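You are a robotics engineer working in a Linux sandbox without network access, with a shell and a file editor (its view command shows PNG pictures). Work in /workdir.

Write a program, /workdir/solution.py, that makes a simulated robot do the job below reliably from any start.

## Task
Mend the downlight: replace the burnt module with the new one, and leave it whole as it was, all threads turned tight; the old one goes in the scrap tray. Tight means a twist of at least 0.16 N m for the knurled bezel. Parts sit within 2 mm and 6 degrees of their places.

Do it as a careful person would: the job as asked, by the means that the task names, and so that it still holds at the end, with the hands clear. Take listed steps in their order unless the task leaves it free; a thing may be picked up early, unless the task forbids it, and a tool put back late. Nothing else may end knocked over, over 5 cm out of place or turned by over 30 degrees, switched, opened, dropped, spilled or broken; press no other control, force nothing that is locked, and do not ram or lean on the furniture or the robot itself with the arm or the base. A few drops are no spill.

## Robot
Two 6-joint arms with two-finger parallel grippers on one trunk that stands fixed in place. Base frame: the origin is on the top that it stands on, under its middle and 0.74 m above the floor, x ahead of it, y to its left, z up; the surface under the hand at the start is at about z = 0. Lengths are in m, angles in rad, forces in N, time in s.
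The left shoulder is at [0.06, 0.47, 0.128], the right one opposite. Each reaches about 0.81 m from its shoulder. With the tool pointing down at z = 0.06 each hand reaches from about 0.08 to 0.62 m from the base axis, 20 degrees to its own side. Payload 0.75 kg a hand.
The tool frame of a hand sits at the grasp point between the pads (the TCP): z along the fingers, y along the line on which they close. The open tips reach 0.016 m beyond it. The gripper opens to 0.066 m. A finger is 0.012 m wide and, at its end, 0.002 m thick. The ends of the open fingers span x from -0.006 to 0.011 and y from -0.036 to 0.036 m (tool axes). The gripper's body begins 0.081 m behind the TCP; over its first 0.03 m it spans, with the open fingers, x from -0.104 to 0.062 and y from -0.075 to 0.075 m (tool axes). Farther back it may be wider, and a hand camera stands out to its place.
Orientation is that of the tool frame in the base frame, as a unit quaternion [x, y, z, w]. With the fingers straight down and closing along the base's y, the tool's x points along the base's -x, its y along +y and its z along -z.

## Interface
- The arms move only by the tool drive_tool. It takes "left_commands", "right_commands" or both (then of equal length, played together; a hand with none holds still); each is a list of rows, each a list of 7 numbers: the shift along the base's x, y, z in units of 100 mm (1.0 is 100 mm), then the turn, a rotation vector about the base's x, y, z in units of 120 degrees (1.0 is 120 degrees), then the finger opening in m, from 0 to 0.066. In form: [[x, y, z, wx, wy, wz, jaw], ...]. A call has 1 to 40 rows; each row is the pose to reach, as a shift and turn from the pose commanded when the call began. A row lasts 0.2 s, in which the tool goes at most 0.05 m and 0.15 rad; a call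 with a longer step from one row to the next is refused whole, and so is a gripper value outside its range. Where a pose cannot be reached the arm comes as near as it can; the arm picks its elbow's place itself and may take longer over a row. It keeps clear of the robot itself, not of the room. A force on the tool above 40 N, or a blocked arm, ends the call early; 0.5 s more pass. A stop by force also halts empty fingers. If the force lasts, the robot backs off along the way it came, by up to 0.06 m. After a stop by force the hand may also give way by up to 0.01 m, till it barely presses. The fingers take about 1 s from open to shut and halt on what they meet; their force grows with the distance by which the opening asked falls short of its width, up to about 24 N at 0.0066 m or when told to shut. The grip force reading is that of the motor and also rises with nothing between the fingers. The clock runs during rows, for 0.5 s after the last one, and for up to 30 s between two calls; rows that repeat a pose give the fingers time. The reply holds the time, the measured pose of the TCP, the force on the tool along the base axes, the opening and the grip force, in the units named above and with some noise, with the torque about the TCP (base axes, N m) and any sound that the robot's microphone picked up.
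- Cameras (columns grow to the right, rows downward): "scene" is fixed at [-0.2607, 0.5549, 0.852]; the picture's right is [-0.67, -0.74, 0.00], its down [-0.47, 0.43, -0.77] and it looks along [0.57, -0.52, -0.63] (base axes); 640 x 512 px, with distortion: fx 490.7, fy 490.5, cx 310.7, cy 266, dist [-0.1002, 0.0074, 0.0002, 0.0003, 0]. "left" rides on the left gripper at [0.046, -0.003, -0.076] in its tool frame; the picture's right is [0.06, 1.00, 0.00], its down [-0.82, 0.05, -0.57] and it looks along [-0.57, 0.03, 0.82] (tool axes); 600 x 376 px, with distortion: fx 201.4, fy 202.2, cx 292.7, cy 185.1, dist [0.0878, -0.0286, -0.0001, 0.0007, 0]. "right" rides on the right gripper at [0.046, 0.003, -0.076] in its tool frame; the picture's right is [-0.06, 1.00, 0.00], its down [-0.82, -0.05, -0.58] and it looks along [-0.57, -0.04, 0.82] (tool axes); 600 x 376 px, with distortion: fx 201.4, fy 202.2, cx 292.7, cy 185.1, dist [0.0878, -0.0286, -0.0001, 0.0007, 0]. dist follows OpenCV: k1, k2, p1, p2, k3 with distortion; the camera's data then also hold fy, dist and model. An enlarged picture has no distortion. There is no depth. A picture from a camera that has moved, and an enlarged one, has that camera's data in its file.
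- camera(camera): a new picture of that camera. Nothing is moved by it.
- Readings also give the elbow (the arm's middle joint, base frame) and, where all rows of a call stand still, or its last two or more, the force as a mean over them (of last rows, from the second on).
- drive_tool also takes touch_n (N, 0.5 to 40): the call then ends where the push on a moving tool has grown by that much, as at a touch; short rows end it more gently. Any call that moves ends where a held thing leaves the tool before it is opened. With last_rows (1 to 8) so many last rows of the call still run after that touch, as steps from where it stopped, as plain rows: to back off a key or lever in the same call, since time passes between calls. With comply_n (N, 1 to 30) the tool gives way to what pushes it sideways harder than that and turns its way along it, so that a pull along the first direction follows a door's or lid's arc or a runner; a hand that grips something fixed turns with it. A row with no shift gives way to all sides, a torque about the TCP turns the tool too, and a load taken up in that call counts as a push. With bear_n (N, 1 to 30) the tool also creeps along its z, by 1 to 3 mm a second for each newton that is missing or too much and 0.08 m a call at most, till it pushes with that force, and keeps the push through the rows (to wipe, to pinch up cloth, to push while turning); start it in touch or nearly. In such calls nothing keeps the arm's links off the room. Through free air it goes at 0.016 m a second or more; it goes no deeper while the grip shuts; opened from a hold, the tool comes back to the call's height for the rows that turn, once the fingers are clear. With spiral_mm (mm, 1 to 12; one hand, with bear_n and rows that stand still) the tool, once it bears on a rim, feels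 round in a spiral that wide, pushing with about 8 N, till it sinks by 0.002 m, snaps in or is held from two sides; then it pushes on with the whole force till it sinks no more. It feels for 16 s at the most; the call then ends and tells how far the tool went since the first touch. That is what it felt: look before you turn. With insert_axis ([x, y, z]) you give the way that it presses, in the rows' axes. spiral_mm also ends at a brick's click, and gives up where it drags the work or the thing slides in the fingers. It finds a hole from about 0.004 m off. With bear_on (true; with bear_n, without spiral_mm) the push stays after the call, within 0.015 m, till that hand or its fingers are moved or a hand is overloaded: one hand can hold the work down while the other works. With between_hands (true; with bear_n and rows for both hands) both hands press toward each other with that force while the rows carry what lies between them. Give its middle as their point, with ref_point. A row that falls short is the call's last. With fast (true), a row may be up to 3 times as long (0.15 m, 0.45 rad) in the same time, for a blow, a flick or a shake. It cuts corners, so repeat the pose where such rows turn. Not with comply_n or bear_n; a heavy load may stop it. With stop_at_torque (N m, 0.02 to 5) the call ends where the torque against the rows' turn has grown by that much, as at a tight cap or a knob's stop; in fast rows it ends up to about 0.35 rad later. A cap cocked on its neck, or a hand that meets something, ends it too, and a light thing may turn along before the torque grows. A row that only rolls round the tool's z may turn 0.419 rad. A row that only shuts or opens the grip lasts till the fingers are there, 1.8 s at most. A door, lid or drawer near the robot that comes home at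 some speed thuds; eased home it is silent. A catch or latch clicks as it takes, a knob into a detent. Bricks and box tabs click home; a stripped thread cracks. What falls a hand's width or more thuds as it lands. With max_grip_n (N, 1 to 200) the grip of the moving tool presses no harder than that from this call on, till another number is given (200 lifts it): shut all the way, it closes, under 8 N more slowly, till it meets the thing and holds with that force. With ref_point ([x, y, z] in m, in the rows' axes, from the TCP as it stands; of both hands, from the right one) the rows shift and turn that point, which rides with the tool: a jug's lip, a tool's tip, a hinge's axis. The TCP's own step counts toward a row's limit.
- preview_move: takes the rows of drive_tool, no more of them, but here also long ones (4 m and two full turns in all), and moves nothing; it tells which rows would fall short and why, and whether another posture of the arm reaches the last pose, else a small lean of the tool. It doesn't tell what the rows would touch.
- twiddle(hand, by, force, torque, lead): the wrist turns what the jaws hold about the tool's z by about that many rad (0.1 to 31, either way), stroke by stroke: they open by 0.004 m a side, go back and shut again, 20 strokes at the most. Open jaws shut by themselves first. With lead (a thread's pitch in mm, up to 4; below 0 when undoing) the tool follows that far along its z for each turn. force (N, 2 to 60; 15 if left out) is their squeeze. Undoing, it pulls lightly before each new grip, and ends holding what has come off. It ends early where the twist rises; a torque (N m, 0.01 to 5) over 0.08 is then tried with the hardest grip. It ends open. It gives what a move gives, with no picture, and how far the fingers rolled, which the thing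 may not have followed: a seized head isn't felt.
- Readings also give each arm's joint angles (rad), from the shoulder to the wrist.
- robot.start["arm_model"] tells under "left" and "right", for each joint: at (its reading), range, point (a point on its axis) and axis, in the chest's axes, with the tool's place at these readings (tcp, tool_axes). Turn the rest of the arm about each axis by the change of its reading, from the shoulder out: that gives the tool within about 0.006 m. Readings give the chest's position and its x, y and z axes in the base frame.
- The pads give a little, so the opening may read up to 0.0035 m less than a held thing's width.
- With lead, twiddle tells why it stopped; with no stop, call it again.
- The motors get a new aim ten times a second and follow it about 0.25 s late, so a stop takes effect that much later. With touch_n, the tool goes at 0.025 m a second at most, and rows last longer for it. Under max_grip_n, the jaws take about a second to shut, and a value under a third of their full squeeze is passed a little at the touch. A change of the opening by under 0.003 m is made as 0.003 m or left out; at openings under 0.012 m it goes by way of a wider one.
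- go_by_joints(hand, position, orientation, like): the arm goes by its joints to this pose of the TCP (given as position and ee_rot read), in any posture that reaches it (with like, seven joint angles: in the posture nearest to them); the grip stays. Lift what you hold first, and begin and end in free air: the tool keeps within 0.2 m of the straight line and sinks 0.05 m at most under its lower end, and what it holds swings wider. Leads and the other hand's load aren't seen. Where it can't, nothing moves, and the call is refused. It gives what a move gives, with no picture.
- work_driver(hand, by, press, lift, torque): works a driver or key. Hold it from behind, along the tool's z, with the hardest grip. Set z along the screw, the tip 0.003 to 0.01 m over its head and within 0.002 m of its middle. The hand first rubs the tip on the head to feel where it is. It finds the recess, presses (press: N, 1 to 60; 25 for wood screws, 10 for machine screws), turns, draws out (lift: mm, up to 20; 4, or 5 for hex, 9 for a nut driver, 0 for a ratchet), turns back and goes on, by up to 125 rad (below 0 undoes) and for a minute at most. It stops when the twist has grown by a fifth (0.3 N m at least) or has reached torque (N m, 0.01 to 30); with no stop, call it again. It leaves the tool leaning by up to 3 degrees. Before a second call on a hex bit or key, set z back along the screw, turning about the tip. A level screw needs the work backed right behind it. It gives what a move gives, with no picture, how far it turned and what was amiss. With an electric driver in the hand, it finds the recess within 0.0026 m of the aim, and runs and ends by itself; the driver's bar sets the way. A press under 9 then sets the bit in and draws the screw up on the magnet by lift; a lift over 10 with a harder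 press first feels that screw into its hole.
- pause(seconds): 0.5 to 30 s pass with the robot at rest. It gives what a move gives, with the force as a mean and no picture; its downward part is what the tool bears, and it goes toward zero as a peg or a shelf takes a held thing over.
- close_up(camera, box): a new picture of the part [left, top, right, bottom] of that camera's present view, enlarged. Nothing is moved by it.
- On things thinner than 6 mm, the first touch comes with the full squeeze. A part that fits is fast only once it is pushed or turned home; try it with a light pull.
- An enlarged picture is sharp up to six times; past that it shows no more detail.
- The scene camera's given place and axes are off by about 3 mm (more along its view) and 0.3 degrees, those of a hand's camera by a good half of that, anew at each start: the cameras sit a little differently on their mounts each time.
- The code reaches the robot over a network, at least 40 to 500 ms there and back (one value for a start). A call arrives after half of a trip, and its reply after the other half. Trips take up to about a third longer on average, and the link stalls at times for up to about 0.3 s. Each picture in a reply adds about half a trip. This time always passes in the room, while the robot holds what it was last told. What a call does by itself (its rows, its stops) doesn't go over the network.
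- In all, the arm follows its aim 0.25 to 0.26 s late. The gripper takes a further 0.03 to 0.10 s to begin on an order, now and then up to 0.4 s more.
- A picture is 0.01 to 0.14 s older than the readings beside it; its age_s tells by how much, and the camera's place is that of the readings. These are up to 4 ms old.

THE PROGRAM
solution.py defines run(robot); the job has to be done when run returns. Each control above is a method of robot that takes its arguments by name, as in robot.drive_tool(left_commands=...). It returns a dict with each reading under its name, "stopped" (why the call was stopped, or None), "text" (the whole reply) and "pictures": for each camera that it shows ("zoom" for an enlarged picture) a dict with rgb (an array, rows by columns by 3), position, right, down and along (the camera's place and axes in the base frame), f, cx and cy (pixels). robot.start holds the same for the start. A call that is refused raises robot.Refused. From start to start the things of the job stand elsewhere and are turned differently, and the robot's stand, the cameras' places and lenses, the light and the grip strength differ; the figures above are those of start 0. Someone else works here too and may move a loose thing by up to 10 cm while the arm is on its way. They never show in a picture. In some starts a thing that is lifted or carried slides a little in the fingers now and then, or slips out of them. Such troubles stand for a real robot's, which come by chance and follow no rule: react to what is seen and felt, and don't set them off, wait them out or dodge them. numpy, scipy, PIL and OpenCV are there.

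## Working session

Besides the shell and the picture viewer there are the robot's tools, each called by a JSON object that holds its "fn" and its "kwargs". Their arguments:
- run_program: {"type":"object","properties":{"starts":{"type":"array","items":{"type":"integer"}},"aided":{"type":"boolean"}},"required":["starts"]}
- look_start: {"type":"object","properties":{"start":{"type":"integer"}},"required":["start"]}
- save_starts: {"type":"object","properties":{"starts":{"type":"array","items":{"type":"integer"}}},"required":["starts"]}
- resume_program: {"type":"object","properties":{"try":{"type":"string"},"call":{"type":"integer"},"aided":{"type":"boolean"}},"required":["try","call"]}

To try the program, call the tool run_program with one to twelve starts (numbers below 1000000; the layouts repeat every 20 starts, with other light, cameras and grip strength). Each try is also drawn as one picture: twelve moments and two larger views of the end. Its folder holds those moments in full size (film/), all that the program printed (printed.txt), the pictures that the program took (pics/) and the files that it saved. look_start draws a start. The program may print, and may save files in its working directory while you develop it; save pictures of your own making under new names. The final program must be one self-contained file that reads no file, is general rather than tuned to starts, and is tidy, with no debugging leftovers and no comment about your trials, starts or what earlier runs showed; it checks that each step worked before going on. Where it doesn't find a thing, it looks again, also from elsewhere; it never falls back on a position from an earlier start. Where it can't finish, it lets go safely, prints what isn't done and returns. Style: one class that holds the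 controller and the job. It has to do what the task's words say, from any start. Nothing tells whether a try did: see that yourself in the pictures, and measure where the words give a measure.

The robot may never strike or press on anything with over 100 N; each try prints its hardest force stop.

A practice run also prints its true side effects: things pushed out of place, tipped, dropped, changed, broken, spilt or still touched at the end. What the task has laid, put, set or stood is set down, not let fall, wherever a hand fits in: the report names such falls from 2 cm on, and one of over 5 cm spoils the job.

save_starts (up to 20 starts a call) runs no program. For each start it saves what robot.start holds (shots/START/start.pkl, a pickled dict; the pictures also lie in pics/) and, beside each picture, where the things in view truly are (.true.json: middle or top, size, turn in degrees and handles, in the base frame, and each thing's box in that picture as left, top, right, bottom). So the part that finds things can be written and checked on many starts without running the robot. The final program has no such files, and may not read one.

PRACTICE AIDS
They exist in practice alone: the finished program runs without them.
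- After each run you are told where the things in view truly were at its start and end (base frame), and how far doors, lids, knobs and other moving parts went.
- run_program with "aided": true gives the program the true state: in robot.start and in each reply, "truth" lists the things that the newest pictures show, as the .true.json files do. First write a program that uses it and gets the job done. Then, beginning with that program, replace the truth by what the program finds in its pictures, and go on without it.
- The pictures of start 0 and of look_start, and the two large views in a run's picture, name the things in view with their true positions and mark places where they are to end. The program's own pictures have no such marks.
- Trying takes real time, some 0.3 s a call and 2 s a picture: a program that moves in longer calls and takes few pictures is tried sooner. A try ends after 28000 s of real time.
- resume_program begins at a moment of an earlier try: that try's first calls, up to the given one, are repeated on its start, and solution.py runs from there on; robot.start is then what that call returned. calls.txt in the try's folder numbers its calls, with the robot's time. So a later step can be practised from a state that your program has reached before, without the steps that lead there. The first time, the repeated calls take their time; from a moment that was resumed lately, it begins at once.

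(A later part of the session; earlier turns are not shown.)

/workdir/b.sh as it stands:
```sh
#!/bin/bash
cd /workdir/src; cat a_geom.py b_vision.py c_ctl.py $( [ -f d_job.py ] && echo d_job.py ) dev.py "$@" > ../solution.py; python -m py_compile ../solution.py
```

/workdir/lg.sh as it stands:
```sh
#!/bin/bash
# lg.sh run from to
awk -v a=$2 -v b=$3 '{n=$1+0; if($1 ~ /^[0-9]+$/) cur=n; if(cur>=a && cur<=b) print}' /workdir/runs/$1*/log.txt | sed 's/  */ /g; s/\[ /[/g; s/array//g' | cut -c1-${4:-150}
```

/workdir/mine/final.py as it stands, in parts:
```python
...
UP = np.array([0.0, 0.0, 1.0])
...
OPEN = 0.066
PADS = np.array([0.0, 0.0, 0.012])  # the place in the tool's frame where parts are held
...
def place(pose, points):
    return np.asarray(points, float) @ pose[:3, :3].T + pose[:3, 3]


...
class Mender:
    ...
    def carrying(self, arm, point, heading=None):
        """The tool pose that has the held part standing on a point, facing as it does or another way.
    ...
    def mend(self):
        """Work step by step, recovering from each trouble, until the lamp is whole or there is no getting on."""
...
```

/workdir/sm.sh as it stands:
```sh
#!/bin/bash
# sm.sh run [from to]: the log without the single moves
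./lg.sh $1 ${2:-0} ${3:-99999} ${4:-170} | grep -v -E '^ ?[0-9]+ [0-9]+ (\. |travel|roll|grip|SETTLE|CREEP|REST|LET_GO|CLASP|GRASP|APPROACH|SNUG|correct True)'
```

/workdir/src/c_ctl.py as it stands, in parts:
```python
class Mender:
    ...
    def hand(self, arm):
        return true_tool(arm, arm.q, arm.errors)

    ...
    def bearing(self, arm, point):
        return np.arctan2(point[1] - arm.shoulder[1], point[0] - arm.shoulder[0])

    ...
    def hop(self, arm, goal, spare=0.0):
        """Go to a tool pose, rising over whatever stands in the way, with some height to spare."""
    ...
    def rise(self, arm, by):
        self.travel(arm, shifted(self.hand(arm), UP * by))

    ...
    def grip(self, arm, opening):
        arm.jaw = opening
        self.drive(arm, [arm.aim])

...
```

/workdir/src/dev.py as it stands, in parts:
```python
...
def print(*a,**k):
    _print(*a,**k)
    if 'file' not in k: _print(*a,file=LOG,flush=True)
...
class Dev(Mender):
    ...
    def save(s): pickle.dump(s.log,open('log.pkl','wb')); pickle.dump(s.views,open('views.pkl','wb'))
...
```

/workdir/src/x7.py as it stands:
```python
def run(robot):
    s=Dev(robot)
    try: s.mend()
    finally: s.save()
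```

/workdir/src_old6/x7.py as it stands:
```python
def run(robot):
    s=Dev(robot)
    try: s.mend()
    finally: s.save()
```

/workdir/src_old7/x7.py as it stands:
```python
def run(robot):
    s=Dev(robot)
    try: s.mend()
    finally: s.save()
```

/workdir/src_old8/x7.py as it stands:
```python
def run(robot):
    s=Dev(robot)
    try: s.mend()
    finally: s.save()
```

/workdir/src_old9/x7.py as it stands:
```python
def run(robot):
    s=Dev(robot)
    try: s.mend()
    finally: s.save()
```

```bash
cd /workdir; cat > src/x11.py <<'E'
class Faulty(Dev):
    leg=0
    def deliver(s,arm):
        s.leg+=1
        if s.leg%2==0:
            super().deliver(arm)
            if s.leg==2: s.tight=True
            return
        r=np.random.default_rng(int(abs(s.state['left_position'][0]*1e4+s.state['right_position'][1]*1e8))); m=s.jig[:3,3]; b=s.bearing(arm,m)
        a=r.uniform(0,6.28); way=np.array([np.cos(a),np.sin(a),0])
        s.hop(arm,s.carrying(arm,m+way*r.uniform(.007,.018)+UP*.109,b)); print('FAULT',arm.part.name,((place(s.hand(arm),PADS)-s.jig[:3,3])*1e3).round())
        s.grip(arm,OPEN); s.rise(arm,.04); s.grip(arm,0)
        raise RuntimeError('dropped')
MOST_TROUBLES=3
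def run(robot):
    s=Faulty(robot)
    try: s.mend()
    finally: s.save()
E
./b.sh x11.py; ./lg.sh 040_start92 575 592 170; ./lg.sh 040_start86 390 407 170
```

```text
575 844 travel err [-0.8 2.8 -6.7] l [-0.9 3. 123.2] tilt [7.5 -11.2] q6 0.03 F [-2.5, 3.8, -1.7] M [0.0, 0.0, 0.02] w 0.0661
576 844 sight left [370. -4. 0.] ['new ', 'refl'] share 0.90 score 167 reflector at [0.42 -0.77 70.44] tilt 0.3 yaw -0.0
576 844 ==== step {'beze': [261, 79, 26, 0], 'burn': [359, 283, 11, 0], 'new ': [370, -3, 68, 0], 'lens': [150, 209, 7, 180], 'refl': [370, -5, 80, 0]}
576 844 TAKE lens
576 844 REST right
576 844 APPROACH left lens 
577 848 travel err [-1.1 -1.9 12.9] l [-223.4 172.9 67.7] tilt [2.8 36.5] q6 0.26 F [0.7, -2.5, -1.1] M [-0.05, -0.06, -0.04] w 0.0621
578 850 travel err [0. 0.4 2.9] l [-222.4 175.3 57.7] tilt [2.6 36.8] q6 0.24 F [-0.6, 0.4, 1.3] M [0.06, 0.05, -0.03] w 0.0621
579 850 correct True share 0.80 [-0.08 0. -0.04 -0. -0.29 -0. ]
579 850 sight left [150.18 209.46 6.5 ] ['lens'] share 0.80 score 100 lens at [150.26 208.12 -0.29] tilt 179.5 yaw -0.2
580 853 travel err [-0.3 -1. -0.5] l [-221.9 173.8 67.9] tilt [2.4 36.9] q6 0.25 F [0.7, 1.0, -1.6] M [-0.08, -0.05, 0.03] w 0.0621
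581 862 travel err [-1. -1. 26.1] l [-263.2 236.5 69. ] tilt [40.5 -24.1] q6 -2.42 F [0.3, -0.1, 1.9] M [0.05, 0.06, -0.03] w 0.0621
582 863 travel err [-0.9 -1. 0.4] l [-263.1 236.3 43.4] tilt [40.2 -24.9] q6 -2.59 F [-0.1, 0.7, 1.7] M [0.04, 0.01, 0.04] w 0.0621
583 863 correct True share 0.81 [-0.04 -0.04 -0.01 0.27 -0.1 -0.3 ]
583 863 sight left [150.26 208.01 6.5 ] ['lens'] share 0.81 score 93 lens at [149.28 209.11 -0.17] tilt 179.9 yaw -180.0
583 863 GRASP left lens 
584 866 travel err [-1.9 -1.4 2. ] l [-222.6 211.7 27.1] tilt [40.8 -24.4] q6 -2.68 F [0.8, 1.1, 1.6] M [0.04, -0.05, 0.03] w 0.0621
584 866 CREEP left 0.007
585 867 . -7.0 l [-220.2 215.6 19.4] tilt [40.5 -24.5] q6 -2.74 F [0.0, 0.2, 2.3] M [0.03, -0.08, 0.01] w 0.0621
586 868 . -7.0 l [-220. 212. 12.] tilt [40.3 -24.3] q6 -2.76 F [0.2, 1.7, 0.9] M [0.03, -0.1, 0.04] w 0.0621
587 869 . -3.0 l [-220.2 212.5 9.5] tilt [40.5 -24. ] q6 -2.78 F [1.0, 0.8, 2.3] M [0.06, -0.03, 0.01] w 0.0621
587 869 SETTLE left 0.001
588 871 grip l [-220.2 212.4 9.3] tilt [40.5 -24. ] q6 -2.78 F [0.5, -0.2, 0.0] M [0.05, -0.01, -0.02] w 0.0435
588 871 CREEP left 0.005
589 872 . 5.0 l [-221.5 213.1 19.5] tilt [0.2 0.5] q6 -2.72 F [0.8, -0.4, -3.6] M [0.03, 0.08, -0.04] w 0.0435
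590 873 . 5.0 l [-219.8 213.5 25.3] tilt [0.1 -0.3] q6 -2.70 F [-1.4, -0.6, -2.3] M [-0.04, -0.02, 0.03] w 0.0435
591 873 inspect lens at [169.31 197.72 12.93] tilt 179.4 yaw 179.9 d [19.13 -11.76 0.84] 0.3
Trouble: the lens is not in the hand as it should be.
591 873 ==== recover {'beze': [261, 79, 26, 0], 'burn': [359, 283, 11, 0], 'new ': [370, -3, 68, 0], 'refl': [370, -5, 80, 0]}
390 607 sight right [258.67 -49.33 0. ] ['new ', 'refl'] share 0.91 score 170 reflector at [-0.44 0.05 70.88] tilt 0.1 yaw -0.0
390 607 ==== step {'beze': [140, -100, 26, 0], 'burn': [269, 235, 11, 0], 'new ': [259, -50, 67, 0], 'lens': [235, 80, 23, 90], 'refl': [258, -49, 80, 0]}
390 607 TAKE lens
390 607 REST right
391 609 travel err [0.4 0.5 -2.1] r [0.9 -2.3 136.2] tilt [5.7 12.3] q6 -0.04 F [0.5, -0.6, -2.0] M [0.01, 0.01, -0.04] w 0.066
392 613 travel err [-2.9 1.5 3.6] r [8.6 -419.1 263.6] tilt [0.5 -0.2] q6 0.02 F [-1.1, -0.1, -1.9] M [0.01, -0.02, 0.01] w 0.066
392 613 APPROACH left lens 
393 619 travel err [1.2 2.2 -1.2] l [-9.5 143.8 79.4] tilt [-10.7 -9.5] q6 1.53 F [-3.0, 3.0, -0.1] M [-0.02, -0.05, -0.04] w 0.0626
394 619 correct True share 0.78 [1.32 -1.56 1.25 6.53 5.56 1.37]
394 619 sight left [235.46 80.28 22.5 ] ['lens'] share 0.78 score 128 lens at [228.97 75.14 1.73] tilt 91.2 yaw -134.2
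394 619 GRASP left lens 
395 621 travel err [-0.4 0.6 -0.3] l [-28.7 129.3 56.7] tilt [-10.4 -9.7] q6 1.48 F [0.5, -0.3, 1.9] M [0.02, 0.01, -0.04] w 0.0626
395 621 CREEP left 0.007
396 622 . -7.0 l [-28.5 129.2 50. ] tilt [-10.4 -9.7] q6 1.48 F [0.6, -0.8, 2.0] M [0.04, -0.03, 0.02] w 0.0626
397 624 . -7.0 l [-27.8 128.9 44.3] tilt [-10.1 -9.9] q6 1.49 F [0.0, 0.2, 0.4] M [0.08, 0.03, 0.01] w 0.0626
398 625 . -7.0 l [-27.9 128.2 36.6] tilt [-10.1 -9.7] q6 1.50 F [0.9, 0.5, 1.6] M [0.02, 0.02, 0.02] w 0.0626
399 626 . -7.0 l [-29.5 128.2 28.2] tilt [-10.1 -9.5] q6 1.50 F [0.7, -0.2, 1.4] M [0.03, -0.01, -0.01] w 0.0626
400 627 . -5.7 l [-27.9 129.3 23.1] tilt [-10.3 -9.6] q6 1.53 F [0.1, -0.7, 1.7] M [0.05, -0.02, 0.02] w 0.0626
400 627 SETTLE left 0.001
401 629 grip l [-27.8 130.3 22.5] tilt [-10.6 -9.4] q6 1.53 F [-1.0, 1.1, 2.6] M [-0.08, 0.05, 0.01] w 0.0435
401 629 CREEP left 0.005
402 630 . 5.0 l [-34.6 122. 28. ] tilt [42.2 38.8] q6 1.52 F [-1.4, 2.0, -0.4] M [0.03, -0.02, -0.07] w 0.0435
403 631 . 5.0 l [-34.8 122.5 29.9] tilt [42.1 38.9] q6 1.52 F [2.1, -2.7, -0.5] M [0.04, -0.04, -0.04] w 0.0435
404 632 . 4.6 l [-35.3 122.7 33.4] tilt [41.9 39.1] q6 1.51 F [-0.2, 0.4, -2.5] M [-0.02, 0.03, -0.03] w 0.0435
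405 633 . 1.1 l [-34. 121.9 35.2] tilt [41.7 39.3] q6 1.51 F [1.0, -3.0, -1.5] M [0.03, 0.03, -0.02] w 0.0435
406 633 inspect None
Trouble: the lens is not in the hand as it should be.
406 633 ==== recover {'beze': [140, -100, 26, 0], 'burn': [269, 235, 11, 0], 'new ': [259, -50, 67, 0], 'refl': [258, -49, 80, 0]}
```

{"fn": "run_program", "kwargs": {"starts": [90,91,92,93,94,95]}}

```text
start 90: the program ran to its end; ended at 238 s after 153 calls; force stops 0; side effects: none; picture: runs/041_start90/film.png
truly, at the start (base frame, m): new module middle [0.252, -0.057, 0.008], turned 109.0 degrees; frosted lens middle [0.317, 0.05, 0.091], turned -90.0 degrees; knurled bezel middle [0.317, 0.05, 0.074], turned -90.0 degrees; scrap tray top [0.307, 0.335, 0.004], turned -87.0 degrees; leaflet middle [0.491, -0.053, 0.133], turned -92.0 degrees; scrap tray middle [0.307, 0.335, 0.018], turned -87.0 degrees
truly, at the end (base frame, m): new module middle [0.252, -0.057, 0.008], turned 109.0 degrees; round reflector middle [0.198, 0.086, 0.009], turned -101.0 degrees; frosted lens middle [0.198, 0.086, 0.02], turned -101.0 degrees; knurled bezel middle [0.368, -0.039, 0.031], turned -58.0 degrees; burnt module middle [0.317, 0.05, 0.068], turned -90.0 degrees; scrap tray middle [0.307, 0.335, 0.018], turned -87.0 degrees
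FAULT bezel [  9.  -4. 137.]
Trouble: dropped.
Not done: the burnt module is not in the scrap tray; the new module is not fitted; the reflector is not fitted; the lens is not fitted; the bezel is not fitted.

start 91: the program ran to its end; ended at 224 s after 151 calls; force stops 0; side effects: none; picture: runs/041_start91/film.png
truly, at the start (base frame, m): new module middle [0.138, -0.063, 0.008], turned 101.0 degrees; frosted lens middle [0.317, 0.0, 0.091], turned -90.0 degrees; knurled bezel middle [0.317, 0.0, 0.074], turned -90.0 degrees; scrap tray top [0.307, 0.285, 0.004], turned -87.0 degrees; scrap tray middle [0.307, 0.285, 0.018], turned -87.0 degrees; leaflet middle [0.517, -0.141, 0.133], turned -84.0 degrees
truly, at the end (base frame, m): new module middle [0.138, -0.063, 0.008], turned 101.0 degrees; round reflector middle [0.199, 0.063, 0.009], turned -100.0 degrees; frosted lens middle [0.199, 0.063, 0.02], turned -100.0 degrees; knurled bezel middle [0.215, 0.182, 0.029], turned 30.0 degrees; burnt module middle [0.317, 0.0, 0.067], turned -90.0 degrees; scrap tray top [0.307, 0.285, 0.004], turned -87.0 degrees; scrap tray middle [0.307, 0.285, 0.018], turned -87.0 degrees
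FAULT bezel [ -7.  13. 136.]
Trouble: dropped.
Not done: the burnt module is not in the scrap tray; the new module is not fitted; the reflector is not fitted; the lens is not fitted; the bezel is not fitted.

start 92: the program ran to its end; ended at 227 s after 151 calls; force stops 0; side effects: none; picture: runs/041_start92/film.png
truly, at the start (base frame, m): new module middle [0.142, -0.062, 0.008], turned -130.0 degrees; frosted lens middle [0.367, 0.0, 0.091], turned -90.0 degrees; knurled bezel middle [0.367, 0.0, 0.074], turned -90.0 degrees; scrap tray top [0.357, 0.285, 0.004], turned -87.0 degrees; scrap tray middle [0.357, 0.285, 0.018], turned -87.0 degrees; leaflet middle [0.618, 0.061, 0.133], turned -93.0 degrees
truly, at the end (base frame, m): new module middle [0.142, -0.062, 0.008], turned -130.0 degrees; round reflector middle [0.259, 0.082, 0.009], turned -98.0 degrees; frosted lens middle [0.259, 0.082, 0.02], turned -98.0 degrees; knurled bezel middle [0.367, 0.17, 0.026], turned 123.0 degrees; burnt module middle [0.367, 0.0, 0.068], turned -90.0 degrees; scrap tray top [0.357, 0.289, 0.004], turned -88.0 degrees; scrap tray middle [0.357, 0.289, 0.018], turned -88.0 degrees
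FAULT bezel [ -3.  10. 136.]
Trouble: dropped.
Not done: the burnt module is not in the scrap tray; the new module is not fitted; the reflector is not fitted; the lens is not fitted; the bezel is not fitted.

start 93: the program ran to its end; ended at 221 s after 159 calls; force stops 0; side effects: none; picture: runs/041_start93/film.png
truly, at the start (base frame, m): new module middle [0.404, -0.097, 0.008], turned -46.0 degrees; frosted lens middle [0.367, 0.0, 0.091], turned -90.0 degrees; knurled bezel middle [0.367, 0.0, 0.074], turned -90.0 degrees; scrap tray top [0.357, 0.285, 0.004], turned -87.0 degrees; scrap tray middle [0.357, 0.285, 0.018], turned -87.0 degrees; leaflet middle [0.594, 0.043, 0.133], turned -99.0 degrees
truly, at the end (base frame, m): new module middle [0.404, -0.097, 0.008], turned -46.0 degrees; round reflector middle [0.367, 0.001, 0.08], turned -92.0 degrees; frosted lens middle [0.367, 0.001, 0.091], turned -91.0 degrees; knurled bezel middle [0.256, 0.083, 0.026], turned 173.0 degrees; burnt module middle [0.367, 0.0, 0.068], turned -90.0 degrees; scrap tray top [0.357, 0.285, 0.004], turned -87.0 degrees; scrap tray middle [0.357, 0.285, 0.018], turned -87.0 degrees
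FAULT bezel [ -9.  -2. 136.]
Trouble: dropped.
Not done: the burnt module is not in the scrap tray; the new module is not fitted; the bezel is not fitted.

start 94: the program ran to its end; ended at 284 s after 174 calls; force stops 0; side effects: none; picture: runs/041_start94/film.png
truly, at the start (base frame, m): new module middle [0.271, 0.043, 0.008], turned 126.0 degrees; frosted lens middle [0.367, 0.0, 0.091], turned -90.0 degrees; knurled bezel middle [0.367, 0.0, 0.074], turned -90.0 degrees; scrap tray top [0.357, 0.285, 0.004], turned -87.0 degrees; scrap tray middle [0.357, 0.285, 0.018], turned -87.0 degrees; leaflet middle [0.602, -0.004, 0.133], turned -97.0 degrees
truly, at the end (base frame, m): new module middle [0.271, 0.043, 0.008], turned 126.0 degrees; round reflector middle [0.259, 0.093, 0.009], turned -96.0 degrees; frosted lens middle [0.259, 0.093, 0.02], turned -96.0 degrees; knurled bezel middle [0.287, -0.409, 0.029], turned 58.0 degrees; burnt module middle [0.367, 0.0, 0.068], turned -90.0 degrees; scrap tray top [0.357, 0.285, 0.004], turned -87.0 degrees; scrap tray middle [0.357, 0.285, 0.018], turned -87.0 degrees
FAULT bezel [ 11.  -5. 142.]
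Trouble: dropped.
Not done: the burnt module is not in the scrap tray; the new module is not fitted; the reflector is not fitted; the lens is not fitted; the bezel is not fitted.

start 95: the program ran to its end; ended at 188 s after 152 calls; force stops 0; side effects: none; picture: runs/041_start95/film.png
truly, at the start (base frame, m): new module middle [0.2, -0.187, 0.008], turned 24.0 degrees; frosted lens middle [0.317, 0.0, 0.091], turned -90.0 degrees; knurled bezel middle [0.317, 0.0, 0.074], turned -90.0 degrees; scrap tray top [0.307, 0.285, 0.004], turned -87.0 degrees; scrap tray middle [0.307, 0.285, 0.018], turned -87.0 degrees; leaflet middle [0.56, -0.106, 0.133], turned -85.0 degrees
truly, at the end (base frame, m): new module middle [0.2, -0.187, 0.008], turned 24.0 degrees; round reflector middle [0.196, 0.029, 0.009], turned -101.0 degrees; frosted lens middle [0.196, 0.028, 0.02], turned -101.0 degrees; knurled bezel middle [0.204, 0.143, 0.029], turned 81.0 degrees; burnt module middle [0.317, 0.0, 0.068], turned -89.0 degrees; scrap tray top [0.307, 0.285, 0.004], turned -87.0 degrees; scrap tray middle [0.307, 0.285, 0.018], turned -87.0 degrees
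FAULT bezel [ -8.   5. 135.]
Trouble: dropped.
Not done: the burnt module is not in the scrap tray; the new module is not fitted; the reflector is not fitted; the lens is not fitted; the bezel is not fitted.
```

```bash
cd /workdir; for s in 90 91 92 93 94 95; do echo == $s; ./sm.sh 041_start$s 85 130 170 | sed -n '/FAULT/,$p' | grep -E 'sight' | head -5 | sed "s/\['[^]]*\]//"; done
```

```text
== 90
107 180 sight left [310. 52. 0.]  share 0.88 score 188 reflector with its lens at [0.21 -0.06 70.93] tilt 
109 180 sight scene [291.67 338.57 0. ]  None
110 180 sight scene [321.87 -20.62 0. ]  share 0.66 score 53 bezel at [358.03 -33.21 2.33] tilt 84.7 yaw 32.3 REJECTED
111 180 sight scene [37.17 -180.43 0. ]  None
113 180 sight left [282.5 -90. 0. ]  None
== 91
106 171 sight left [308. -4. 0.]  share 0.86 score 183 reflector with its lens at [-0.05 -0.11 71.21] tilt
108 171 sight scene [209.62 178.13 0. ]  share 0.89 score 134 bezel at [211.29 175.38 -3.35] tilt 89.9 yaw -60.0
110 176 sight left [307.95 -4.11 84.52]  share 0.88 score 192 reflector with its lens at [0.01 -0.06 71.2 ] tilt 0.8 yaw 0.0
== 92
110 178 sight left [370. -4. 0.]  share 0.86 score 182 reflector with its lens at [0.45 -0.05 71.15] tilt 
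112 178 sight scene [362.97 144.22 0. ]  share 0.79 score 112 bezel at [370.91 164.64 0.59] tilt 179.5 yaw -180.0
114 182 sight left [370.45 -4.05 84.53]  share 0.91 score 202 reflector with its lens at [0.42 0.08 70.87] tilt 0.9 yaw 180.0
== 93
108 156 sight left [362.67 6.67 0. ]  share 0.92 score 120 bezel at [-6.71 -3.63 71.77] tilt 21.7 yaw -150
110 167 sight left [355.96 3.03 106.31]  share 0.92 score 121 bezel at [-6.9 -4.09 71.66] tilt 21.7 yaw -1
== 94
125 228 sight left [348. 26. 0.]  share 0.92 score 205 reflector with its lens at [-0.18 -0.31 70.34] tilt
127 228 sight scene [305.56 160.56 0. ]  None
128 228 sight scene [299.68 -402.23 0. ]  share 0.83 score 122 bezel at [298.59 -407.69 0.07] tilt 90.2 yaw -30.9
130 235 sight left [347.82 25.69 83.59]  share 0.88 score 191 reflector with its lens at [-0.19 0.09 71.03] tilt 0.3 yaw 0.0
== 95
107 147 sight left [320. 10. 0.]  share 0.88 score 190 reflector with its lens at [0.08 0.5 71.15] tilt 1.
109 147 sight scene [205.56 151.94 0. ]  share 0.86 score 123 bezel at [202.75 150.33 6.48] tilt 89.9 yaw -24.0
111 150 sight left [320.08 10.5 84.64]  share 0.90 score 198 reflector with its lens at [0.16 0.93 71. ] tilt 1.0 yaw 180.0
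```

```bash
cd /workdir; ./b.sh x7.py
```

```text
(no output)
```

{"fn": "run_program", "kwargs": {"starts": [100,101,102,103,104,105,106,107,108,109,110,111]}}

```text
start 100: the program ran to its end; ended at 582 s after 370 calls; force stops 0; side effects: none; picture: runs/042_start100/film.png
truly, at the start (base frame, m): new module middle [0.236, -0.304, 0.008], turned 68.0 degrees; frosted lens middle [0.367, -0.15, 0.091], turned -90.0 degrees; knurled bezel middle [0.367, -0.15, 0.074], turned -90.0 degrees; scrap tray top [0.357, 0.135, 0.004], turned -87.0 degrees; scrap tray middle [0.357, 0.135, 0.018], turned -87.0 degrees; leaflet middle [0.551, -0.249, 0.133], turned -87.0 degrees
truly, at the end (base frame, m): round reflector middle [0.367, -0.15, 0.08], turned -89.0 degrees; frosted lens middle [0.367, -0.15, 0.091], turned -90.0 degrees; knurled bezel middle [0.367, -0.15, 0.075], turned 115.0 degrees; burnt module middle [0.356, 0.138, 0.012], turned -58.0 degrees; scrap tray top [0.357, 0.135, 0.004], turned -87.0 degrees; screw holder middle [0.267, 0.71, 0.008], turned -90.0 degrees; leaflet middle [0.551, -0.249, 0.133], turned -87.0 degrees; scrap tray middle [0.357, 0.135, 0.018], turned -87.0 degrees
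The bezel is down and holds a twist of over 0.26 N m.
The downlight is mended.

start 101: the program ran to its end; ended at 524 s after 381 calls; force stops 0; side effects: none; picture: runs/042_start101/film.png
truly, at the start (base frame, m): new module middle [0.266, -0.196, 0.008], turned -11.0 degrees; frosted lens middle [0.367, -0.15, 0.091], turned -90.0 degrees; knurled bezel middle [0.367, -0.15, 0.074], turned -90.0 degrees; scrap tray top [0.357, 0.135, 0.004], turned -87.0 degrees; scrap tray middle [0.357, 0.135, 0.018], turned -87.0 degrees; leaflet middle [0.559, -0.037, 0.133], turned -87.0 degrees
truly, at the end (base frame, m): round reflector middle [0.368, -0.15, 0.08], turned -89.0 degrees; frosted lens middle [0.367, -0.15, 0.091], turned -89.0 degrees; knurled bezel middle [0.367, -0.15, 0.075], turned 114.0 degrees; burnt module middle [0.357, 0.135, 0.012], turned -40.0 degrees; scrap tray top [0.357, 0.135, 0.004], turned -87.0 degrees; screw holder middle [0.267, 0.71, 0.008], turned -90.0 degrees; scrap tray middle [0.357, 0.135, 0.018], turned -87.0 degrees
The bezel is down and holds a twist of over 0.25 N m.
The downlight is mended.

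start 102: the program ran to its end; ended at 617 s after 452 calls; force stops 0; side effects: none; picture: runs/042_start102/film.png
truly, at the start (base frame, m): new module middle [0.09, -0.259, 0.008], turned 104.0 degrees; frosted lens middle [0.267, -0.1, 0.091], turned -90.0 degrees; knurled bezel middle [0.267, -0.1, 0.074], turned -90.0 degrees; scrap tray top [0.257, 0.185, 0.004], turned -87.0 degrees; leaflet middle [0.481, -0.191, 0.133], turned -99.0 degrees; scrap tray middle [0.257, 0.185, 0.018], turned -87.0 degrees
truly, at the end (base frame, m): frosted lens middle [0.268, -0.1, 0.091], turned -89.0 degrees; knurled bezel middle [0.267, -0.1, 0.075], turned 116.0 degrees; burnt module middle [0.258, 0.184, 0.012], turned -54.0 degrees; scrap tray top [0.257, 0.185, 0.004], turned -87.0 degrees; scrap tray middle [0.257, 0.185, 0.018], turned -87.0 degrees; leaflet middle [0.481, -0.191, 0.133], turned -99.0 degrees; screw holder middle [0.167, 0.76, 0.008], turned -90.0 degrees
The bezel is down and holds a twist of over 0.26 N m.
The downlight is mended.

start 103: the program ran to its end; ended at 507 s after 450 calls; force stops 0; side effects: none; picture: runs/042_start103/film.png
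truly, at the start (base frame, m): new module middle [0.25, -0.169, 0.008], turned 38.0 degrees; frosted lens middle [0.317, -0.05, 0.091], turned -90.0 degrees; knurled bezel middle [0.317, -0.05, 0.074], turned -90.0 degrees; scrap tray top [0.307, 0.235, 0.004], turned -87.0 degrees; scrap tray middle [0.307, 0.235, 0.018], turned -87.0 degrees; leaflet middle [0.507, -0.187, 0.133], turned -92.0 degrees
truly, at the end (base frame, m): round reflector middle [0.317, -0.05, 0.08], turned -89.0 degrees; frosted lens middle [0.317, -0.05, 0.09], turned -90.0 degrees; knurled bezel middle [0.317, -0.05, 0.074], turned 114.0 degrees; burnt module middle [0.309, 0.23, 0.012], turned -32.0 degrees; scrap tray top [0.307, 0.235, 0.004], turned -87.0 degrees; scrap tray middle [0.307, 0.235, 0.018], turned -87.0 degrees; leaflet middle [0.507, -0.187, 0.133], turned -92.0 degrees
Trouble: stopped in row 1 (left hand): the held thing left the tool; the commanded pose is now the measured one.
Trouble: stopped in row 1 (right hand): the held thing left the tool; the commanded pose is now the measured one.
The bezel is down and holds a twist of over 0.26 N m.
The downlight is mended.

start 104: the program ran to its end; ended at 477 s after 351 calls; force stops 0; side effects: none; picture: runs/042_start104/film.png
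truly, at the start (base frame, m): new module middle [0.181, -0.297, 0.008], turned -129.0 degrees; frosted lens middle [0.317, -0.05, 0.091], turned -90.0 degrees; knurled bezel middle [0.317, -0.05, 0.074], turned -90.0 degrees; scrap tray top [0.307, 0.235, 0.004], turned -87.0 degrees; leaflet middle [0.499, -0.163, 0.133], turned -81.0 degrees; scrap tray middle [0.307, 0.235, 0.018], turned -87.0 degrees
truly, at the end (base frame, m): frosted lens middle [0.318, -0.05, 0.091], turned -90.0 degrees; knurled bezel middle [0.317, -0.05, 0.075], turned 109.0 degrees; burnt module middle [0.308, 0.234, 0.012], turned -43.0 degrees; scrap tray top [0.307, 0.235, 0.004], turned -87.0 degrees; scrap tray middle [0.307, 0.235, 0.018], turned -87.0 degrees; leaflet middle [0.499, -0.163, 0.133], turned -81.0 degrees
The bezel is down and holds a twist of over 0.27 N m.
The downlight is mended.

start 105: the program ran to its end; ended at 491 s after 390 calls; force stops 0; side effects: none; picture: runs/042_start105/film.png
truly, at the start (base frame, m): new module middle [0.289, -0.261, 0.008], turned -173.0 degrees; frosted lens middle [0.317, -0.1, 0.091], turned -90.0 degrees; knurled bezel middle [0.317, -0.1, 0.074], turned -90.0 degrees; scrap tray top [0.307, 0.185, 0.004], turned -87.0 degrees; scrap tray middle [0.307, 0.185, 0.018], turned -87.0 degrees; leaflet middle [0.565, -0.047, 0.133], turned -89.0 degrees
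truly, at the end (base frame, m): frosted lens middle [0.316, -0.099, 0.09], turned -91.0 degrees; knurled bezel middle [0.317, -0.1, 0.074], turned 105.0 degrees; burnt module middle [0.31, 0.182, 0.012], turned -51.0 degrees; scrap tray top [0.307, 0.185, 0.004], turned -87.0 degrees; screw holder middle [0.217, 0.76, 0.008], turned -90.0 degrees; scrap tray middle [0.307, 0.185, 0.018], turned -87.0 degrees
The bezel is down and holds a twist of over 0.26 N m.
The downlight is mended.

start 106: the program ran to its end; ended at 488 s after 418 calls; force stops 0; side effects: none; picture: runs/042_start106/film.png
truly, at the start (base frame, m): new module middle [0.221, -0.226, 0.008], turned -113.0 degrees; frosted lens middle [0.267, -0.05, 0.091], turned -90.0 degrees; knurled bezel middle [0.267, -0.05, 0.074], turned -90.0 degrees; scrap tray top [0.257, 0.235, 0.004], turned -87.0 degrees; leaflet middle [0.472, -0.167, 0.133], turned -86.0 degrees; scrap tray middle [0.257, 0.235, 0.018], turned -87.0 degrees
truly, at the end (base frame, m): round reflector middle [0.267, -0.05, 0.08], turned -97.0 degrees; frosted lens middle [0.267, -0.05, 0.091], turned -97.0 degrees; knurled bezel middle [0.267, -0.05, 0.075], turned 115.0 degrees; burnt module middle [0.258, 0.233, 0.012], turned -102.0 degrees; scrap tray top [0.258, 0.235, 0.004], turned -87.0 degrees; scrap tray middle [0.258, 0.235, 0.018], turned -87.0 degrees; leaflet middle [0.472, -0.167, 0.133], turned -86.0 degrees; screw holder middle [0.167, 0.81, 0.008], turned -90.0 degrees
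Trouble: stopped in row 6 (right hand): the held thing left the tool; the commanded pose is now the measured one.
The bezel is down and holds a twist of over 0.26 N m.
The downlight is mended.

start 107: the program ran to its end; ended at 505 s after 358 calls; force stops 0; side effects: none; picture: runs/042_start107/film.png
truly, at the start (base frame, m): new module middle [0.389, -0.279, 0.008], turned -111.0 degrees; frosted lens middle [0.367, -0.15, 0.091], turned -90.0 degrees; knurled bezel middle [0.367, -0.15, 0.074], turned -90.0 degrees; scrap tray top [0.357, 0.135, 0.004], turned -87.0 degrees; leaflet middle [0.575, -0.173, 0.133], turned -85.0 degrees; screw holder middle [0.267, 0.71, 0.008], turned -90.0 degrees
truly, at the end (base frame, m): round reflector middle [0.367, -0.15, 0.08], turned -90.0 degrees; frosted lens middle [0.367, -0.15, 0.091], turned -90.0 degrees; knurled bezel middle [0.367, -0.15, 0.074], turned 111.0 degrees; burnt module middle [0.356, 0.131, 0.012], turned -25.0 degrees; scrap tray top [0.357, 0.135, 0.004], turned -87.0 degrees; scrap tray middle [0.357, 0.135, 0.018], turned -87.0 degrees
The bezel is down and holds a twist of over 0.25 N m.
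The downlight is mended.

start 108: the program ran to its end; ended at 499 s after 384 calls; force stops 0; side effects: none; picture: runs/042_start108/film.png
truly, at the start (base frame, m): new module middle [0.429, -0.338, 0.008], turned 5.0 degrees; frosted lens middle [0.367, -0.1, 0.091], turned -90.0 degrees; knurled bezel middle [0.367, -0.1, 0.074], turned -90.0 degrees; scrap tray top [0.357, 0.185, 0.004], turned -87.0 degrees; scrap tray middle [0.357, 0.185, 0.018], turned -87.0 degrees; leaflet middle [0.576, -0.007, 0.133], turned -81.0 degrees
truly, at the end (base frame, m): frosted lens middle [0.367, -0.099, 0.091], turned -91.0 degrees; knurled bezel middle [0.367, -0.1, 0.075], turned 115.0 degrees; burnt module middle [0.357, 0.183, 0.012], turned -52.0 degrees; scrap tray top [0.357, 0.185, 0.004], turned -87.0 degrees; scrap tray middle [0.357, 0.185, 0.018], turned -87.0 degrees
The bezel is down and holds a twist of over 0.25 N m.
The downlight is mended.

start 109: the program ran to its end; ended at 489 s after 400 calls; force stops 0; side effects: none; picture: runs/042_start109/film.png
truly, at the start (base frame, m): new module middle [0.338, -0.245, 0.008], turned -26.0 degrees; frosted lens middle [0.367, -0.05, 0.091], turned -90.0 degrees; knurled bezel middle [0.367, -0.05, 0.074], turned -90.0 degrees; scrap tray top [0.357, 0.235, 0.004], turned -87.0 degrees; scrap tray middle [0.357, 0.235, 0.018], turned -87.0 degrees; leaflet middle [0.582, -0.035, 0.133], turned -80.0 degrees
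truly, at the end (base frame, m): frosted lens middle [0.368, -0.049, 0.09], turned -89.0 degrees; knurled bezel middle [0.367, -0.05, 0.075], turned 63.0 degrees; burnt module middle [0.358, 0.235, 0.012], turned -48.0 degrees; scrap tray top [0.357, 0.235, 0.004], turned -87.0 degrees; scrap tray middle [0.357, 0.235, 0.018], turned -87.0 degrees
The bezel is down and holds a twist of over 0.24 N m.
The downlight is mended.

start 110: the program ran to its end; ended at 434 s after 326 calls; force stops 0; side effects: none; picture: runs/042_start110/film.png
truly, at the start (base frame, m): new module middle [0.252, -0.057, 0.008], turned 109.0 degrees; frosted lens middle [0.317, 0.05, 0.091], turned -90.0 degrees; knurled bezel middle [0.317, 0.05, 0.074], turned -90.0 degrees; scrap tray top [0.307, 0.335, 0.004], turned -87.0 degrees; leaflet middle [0.491, -0.053, 0.133], turned -92.0 degrees; scrap tray middle [0.307, 0.335, 0.018], turned -87.0 degrees
truly, at the end (base frame, m): frosted lens middle [0.317, 0.049, 0.091], turned -87.0 degrees; knurled bezel middle [0.317, 0.05, 0.075], turned 117.0 degrees; burnt module middle [0.306, 0.336, 0.012], turned -60.0 degrees; scrap tray top [0.307, 0.335, 0.004], turned -87.0 degrees; scrap tray middle [0.307, 0.335, 0.018], turned -87.0 degrees
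The bezel is down and holds a twist of over 0.26 N m.
The downlight is mended.

start 111: the program ran to its end; ended at 493 s after 379 calls; force stops 0; side effects: none; picture: runs/042_start111/film.png
truly, at the start (base frame, m): new module middle [0.138, -0.063, 0.008], turned 101.0 degrees; frosted lens middle [0.317, 0.0, 0.091], turned -90.0 degrees; knurled bezel middle [0.317, 0.0, 0.074], turned -90.0 degrees; scrap tray top [0.307, 0.285, 0.004], turned -87.0 degrees; leaflet middle [0.517, -0.141, 0.133], turned -84.0 degrees; scrap tray middle [0.307, 0.285, 0.018], turned -87.0 degrees
truly, at the end (base frame, m): frosted lens middle [0.318, 0.0, 0.091], turned -90.0 degrees; knurled bezel middle [0.317, 0.0, 0.075], turned 100.0 degrees; burnt module middle [0.306, 0.285, 0.012], turned -65.0 degrees; scrap tray top [0.307, 0.285, 0.004], turned -87.0 degrees; scrap tray middle [0.307, 0.285, 0.018], turned -87.0 degrees
Trouble: the fingers missed the new module.
The bezel is down and holds a twist of over 0.26 N m.
The downlight is mended.
```

```bash
cd /workdir; ./lg.sh 042_start109 0 9999 150 | sed -n '/TIGHTEN/,$p' | grep -v -E ' \. |CREEP|SETTLE|travel' | tail -42; echo; ./lg.sh 042_start111 0 9999 160 | grep -B22 -A3 'Trouble'
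```

```text
335 391 TIGHTEN
335 391 CLASP right 0.05315654032604277 -2.8
337 397 roll -2.84 r [-1.9 -0.4 122.4] tilt [0.1 0. ] q6 -2.78 F [-1.6, -1.6, 0.3] M [-0.04, 0.01, -0.02] w 0.066
344 404 grip r [-0.1 -1.2 78.6] tilt [-0.1 -0.3] q6 -2.76 F [-0.3, 0.8, 2.0] M [-0.34, -0.38, -0.1] w 0.0562
345 413 roll 5.60 r [0.1 -1.4 77.3] tilt [-0.3 -0.2] q6 2.83 F [0.8, 1.8, -0.3] M [0.08, 0.34, 0.06] w 0.0562
346 414 grip r [-0. -2.3 77.3] tilt [-0.4 -0.4] q6 2.83 F [-0.3, -1.5, 0.4] M [0.03, 0.03, 0.03] w 0.066
347 416 roll -2.83 r [-0.4 -2.4 76.1] tilt [-0.4 -0.4] q6 0.02 F [-0.1, -0.3, -0.5] M [0.04, -0.02, -0.01] w 0.066
348 416 inspect bezel at [0.08 0.11 51.71] tilt 0.3 yaw 179.8 d [0.08 0.11 -0.31] 0.3
348 416 CLASP right 0.05184448442313008 -2.8
349 419 roll -2.82 r [-0.3 -3.2 76.9] tilt [-0.5 -0.7] q6 -2.79 F [0.8, -0.2, -0.2] M [-0.01, 0.02, -0.02] w 0.066
356 426 grip r [1. -0.5 79.6] tilt [0. -0.4] q6 -2.75 F [-2.0, -2.7, -0.3] M [-0.04, -0.2, 0.04] w 0.0558
357 432 roll 5.60 r [0.5 -0.2 78.9] tilt [-0.1 -0.3] q6 2.83 F [-0.2, -4.0, -0.4] M [0.1, 0.23, 0.11] w 0.0557
358 433 grip r [1.2 0.3 79.2] tilt [0. -0.1] q6 2.84 F [-1.6, -0.7, -0.6] M [-0.01, 0.04, 0.02] w 0.0658
359 435 roll -2.84 r [1.5 1. 80. ] tilt [0.2 -0.1] q6 0.02 F [-1.8, -0.1, -1.6] M [-0.02, -0.02, -0.02] w 0.0658
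360 435 inspect bezel at [0.01 0.22 50.51] tilt 0.4 yaw 179.8 d [0.01 0.22 -0.15] 0.4
360 435 CLASP right 0.050692442056835325 -2.8
361 438 roll -2.81 r [2.7 2.9 81.7] tilt [0.5 0.4] q6 -2.79 F [0.7, 0.7, 0.4] M [-0.01, 0.03, -0.01] w 0.0658
368 444 grip r [1.4 -0.3 77.8] tilt [0.3 0.1] q6 -2.75 F [-0.7, -1.7, 0.6] M [0.02, 0.05, -0.01] w 0.0552
369 452 roll 5.60 r [1. -0.1 76.7] tilt [0.2 0. ] q6 2.84 F [0.3, -1.7, 0.3] M [-0.06, 0.3, 0.05] w 0.0552
370 453 grip r [0.1 0.7 76.8] tilt [0.2 0. ] q6 2.84 F [0.3, -1.3, -0.8] M [0.02, -0.01, 0.04] w 0.066
371 456 roll -2.84 r [-0.5 1.6 79.1] tilt [0.2 0.1] q6 0.02 F [-1.6, -3.3, -0.7] M [-0.01, 0.01, -0.04] w 0.066
372 456 inspect bezel at [-0.16 -0.03 49.09] tilt 0.3 yaw 179.8 d [-0.16 -0.03 -0.42] 0.3
372 456 CLASP right 0.04926823530092343 -2.8
373 458 roll -2.81 r [0.4 2.9 79.5] tilt [0.4 0.3] q6 -2.79 F [-0.8, 0.6, -0.9] M [0.03, 0.01, -0.02] w 0.066
383 468 grip r [0.2 -1.4 75.6] tilt [0.1 -0.1] q6 -2.76 F [-1.6, -2.1, 2.7] M [-0.09, 0.12, -0.06] w 0.0554
384 471 >> ['stopped in row 11 (right hand): the torque grew by the amount asked; the commanded pose is now the measured one']
384 471 roll 5.60 r [0.5 -0.3 75.5] tilt [0.1 0.1] q6 -0.90 F [-2.2, -1.1, 0.9] M [0.2, -0.1, -0.3] w 0.0554
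384 471 SNUG right 0.3
385 472 roll 0.05 r [0.5 -0.3 75.4] tilt [0.1 0.2] q6 -0.88 F [-0.3, -0.3, -0.4] M [0.01, -0.02, 0.27] w 0.0554
386 473 roll 0.05 r [0.5 -0.3 75.4] tilt [0.1 0.2] q6 -0.83 F [0.6, 1.7, 0.7] M [-0.07, 0.2, 0.29] w 0.0554
387 474 roll 0.05 r [0.5 -0.3 75.4] tilt [0.1 0.2] q6 -0.78 F [3.1, 3.4, 4.0] M [-0.19, 0.19, 0.32] w 0.0554
388 475 grip r [0.8 -0.3 75.3] tilt [0.1 0.2] q6 -0.77 F [1.4, 3.7, 0.7] M [0.0, 0.04, 0.01] w 0.066
389 476 roll 0.77 r [0.5 0.1 75.2] tilt [0.1 0.2] q6 -0.01 F [1.4, 1.7, 0.1] M [0.02, -0.01, 0.02] w 0.066
390 476 inspect bezel at [-0.02 -0.1 48.65] tilt 0.4 yaw 179.8 d [-0.02 -0.1 0.34] 0.4
The bezel is down and holds a twist of over 0.24 N m.
390 476 LET_GO right
396 482 ==== withdraw {'burn': [353, 235, 12, 0], 'new ': [372, -58, 67, 0], 'refl': [372, -59, 80, 0], 'lens': [372, -59, 91, 0], 'beze': [372, -58, 
399 485 REST left
399 485 REST right
The downlight is mended.

168 230 CREEP left 0.008
169 231 . 8.0 l [-11.9 286.2 20.1] tilt [11.2 -5.4] q6 -0.08 F [-0.7, -0.4, -1.5] M [-0.04, -0.02, 0.0] w 0.0546
170 232 . 8.0 l [-11.7 284.9 28.6] tilt [11.7 -5.9] q6 -0.08 F [0.7, 0.2, -2.2] M [-0.05, 0.01, -0.02] w 0.0546
171 233 . 6.9 l [-12.1 285.7 35.4] tilt [11.8 -5.7] q6 -0.09 F [-0.2, -0.4, -2.3] M [0.01, 0.0, 0.0] w 0.0546
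172 234 travel err [0.4 0.7 -0.7] l [-11.6 286.4 52.7] tilt [12.1 -5.7] q6 -0.07 F [0.3, 0.6, -1.9] M [0.01, -0.05, 0.05] w 0.0546
173 234 sight left [304.2 291.33 11.72] ['burn'] share 0.66 score 83 burnt module at [304.5 291.38 3.61] tilt 0.3 yaw 180.0
173 234 ==== step {'new ': [138, -58, 8, 0], 'beze': [201, 70, 26, 0], 'refl': [190, 170, 9, 0], 'lens': [190, 170, 20, 0], 'burn': [304, 291, 11, 0]}
173 234 TAKE new module
173 234 REST right
173 234 APPROACH left new module 
174 237 travel err [-0.1 -1.1 0.1] l [-12. 285.4 67.4] tilt [11.9 -5.7] q6 -0.07 F [0.8, 0.4, -1.9] M [-0.06, 0.01, 0.05] w 0.0577
175 240 travel err [-3.7 2.5 -7.3] l [-183. -61.2 61.7] tilt [-0. 0.7] q6 -0.58 F [-0.5, 6.1, 0.6] M [-0.01, -0.01, -0.06] w 0.0577
176 240 correct True share 0.89 [-0. 0. 0.02 0. 0.01 0.01]
176 240 sight left [138.16 -58.38 7.54] ['new '] share 0.89 score 165 new module at [138.22 -57.7 0.26] tilt 0.1 yaw -79.3
176 240 GRASP left new module 
177 243 travel err [2. -0.7 0. ] l [-177.2 -63.7 27. ] tilt [-0.1 0.4] q6 -0.58 F [-0.3, -0.8, 0.2] M [0.0, -0.01, 0.08] w 0.0577
177 243 CREEP left 0.007
178 244 . -7.0 l [-178.4 -63.3 19.7] tilt [-0.1 0.4] q6 -0.58 F [0.2, 0.4, 1.3] M [0.05, 0.03, -0.07] w 0.0577
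179 244 . -7.0 l [-180.3 -62.9 12.9] tilt [-0.1 0.3] q6 -0.58 F [0.2, 0.4, 1.0] M [0.05, -0.04, -0.01] w 0.0577
180 245 . -3.9 l [-180. -62.7 9.2] tilt [-0. 0.4] q6 -0.58 F [0.3, -0.3, 0.8] M [0.03, 0.04, 0.06] w 0.0577
180 245 SETTLE left 0.001
181 247 grip l [-179.4 -62. 6.8] tilt [-0.1 0.5] q6 -0.58 F [-0.2, -0.3, 0.1] M [0.06, 0.04, -0.01] w 0.0
Trouble: the fingers missed the new module.
181 247 ==== recover {'beze': [201, 70, 26, 0], 'refl': [190, 170, 9, 0], 'lens': [190, 170, 20, 0], 'burn': [304, 291, 11, 0]}
183 250 LET_GO left
184 251 grip l [-179.3 -63.9 6.8] tilt [-0. 0.2] q6 -0.58 F [0.1, -1.2, 0.3] M [0.09, 0.02, 0.01] w 0.0655
```

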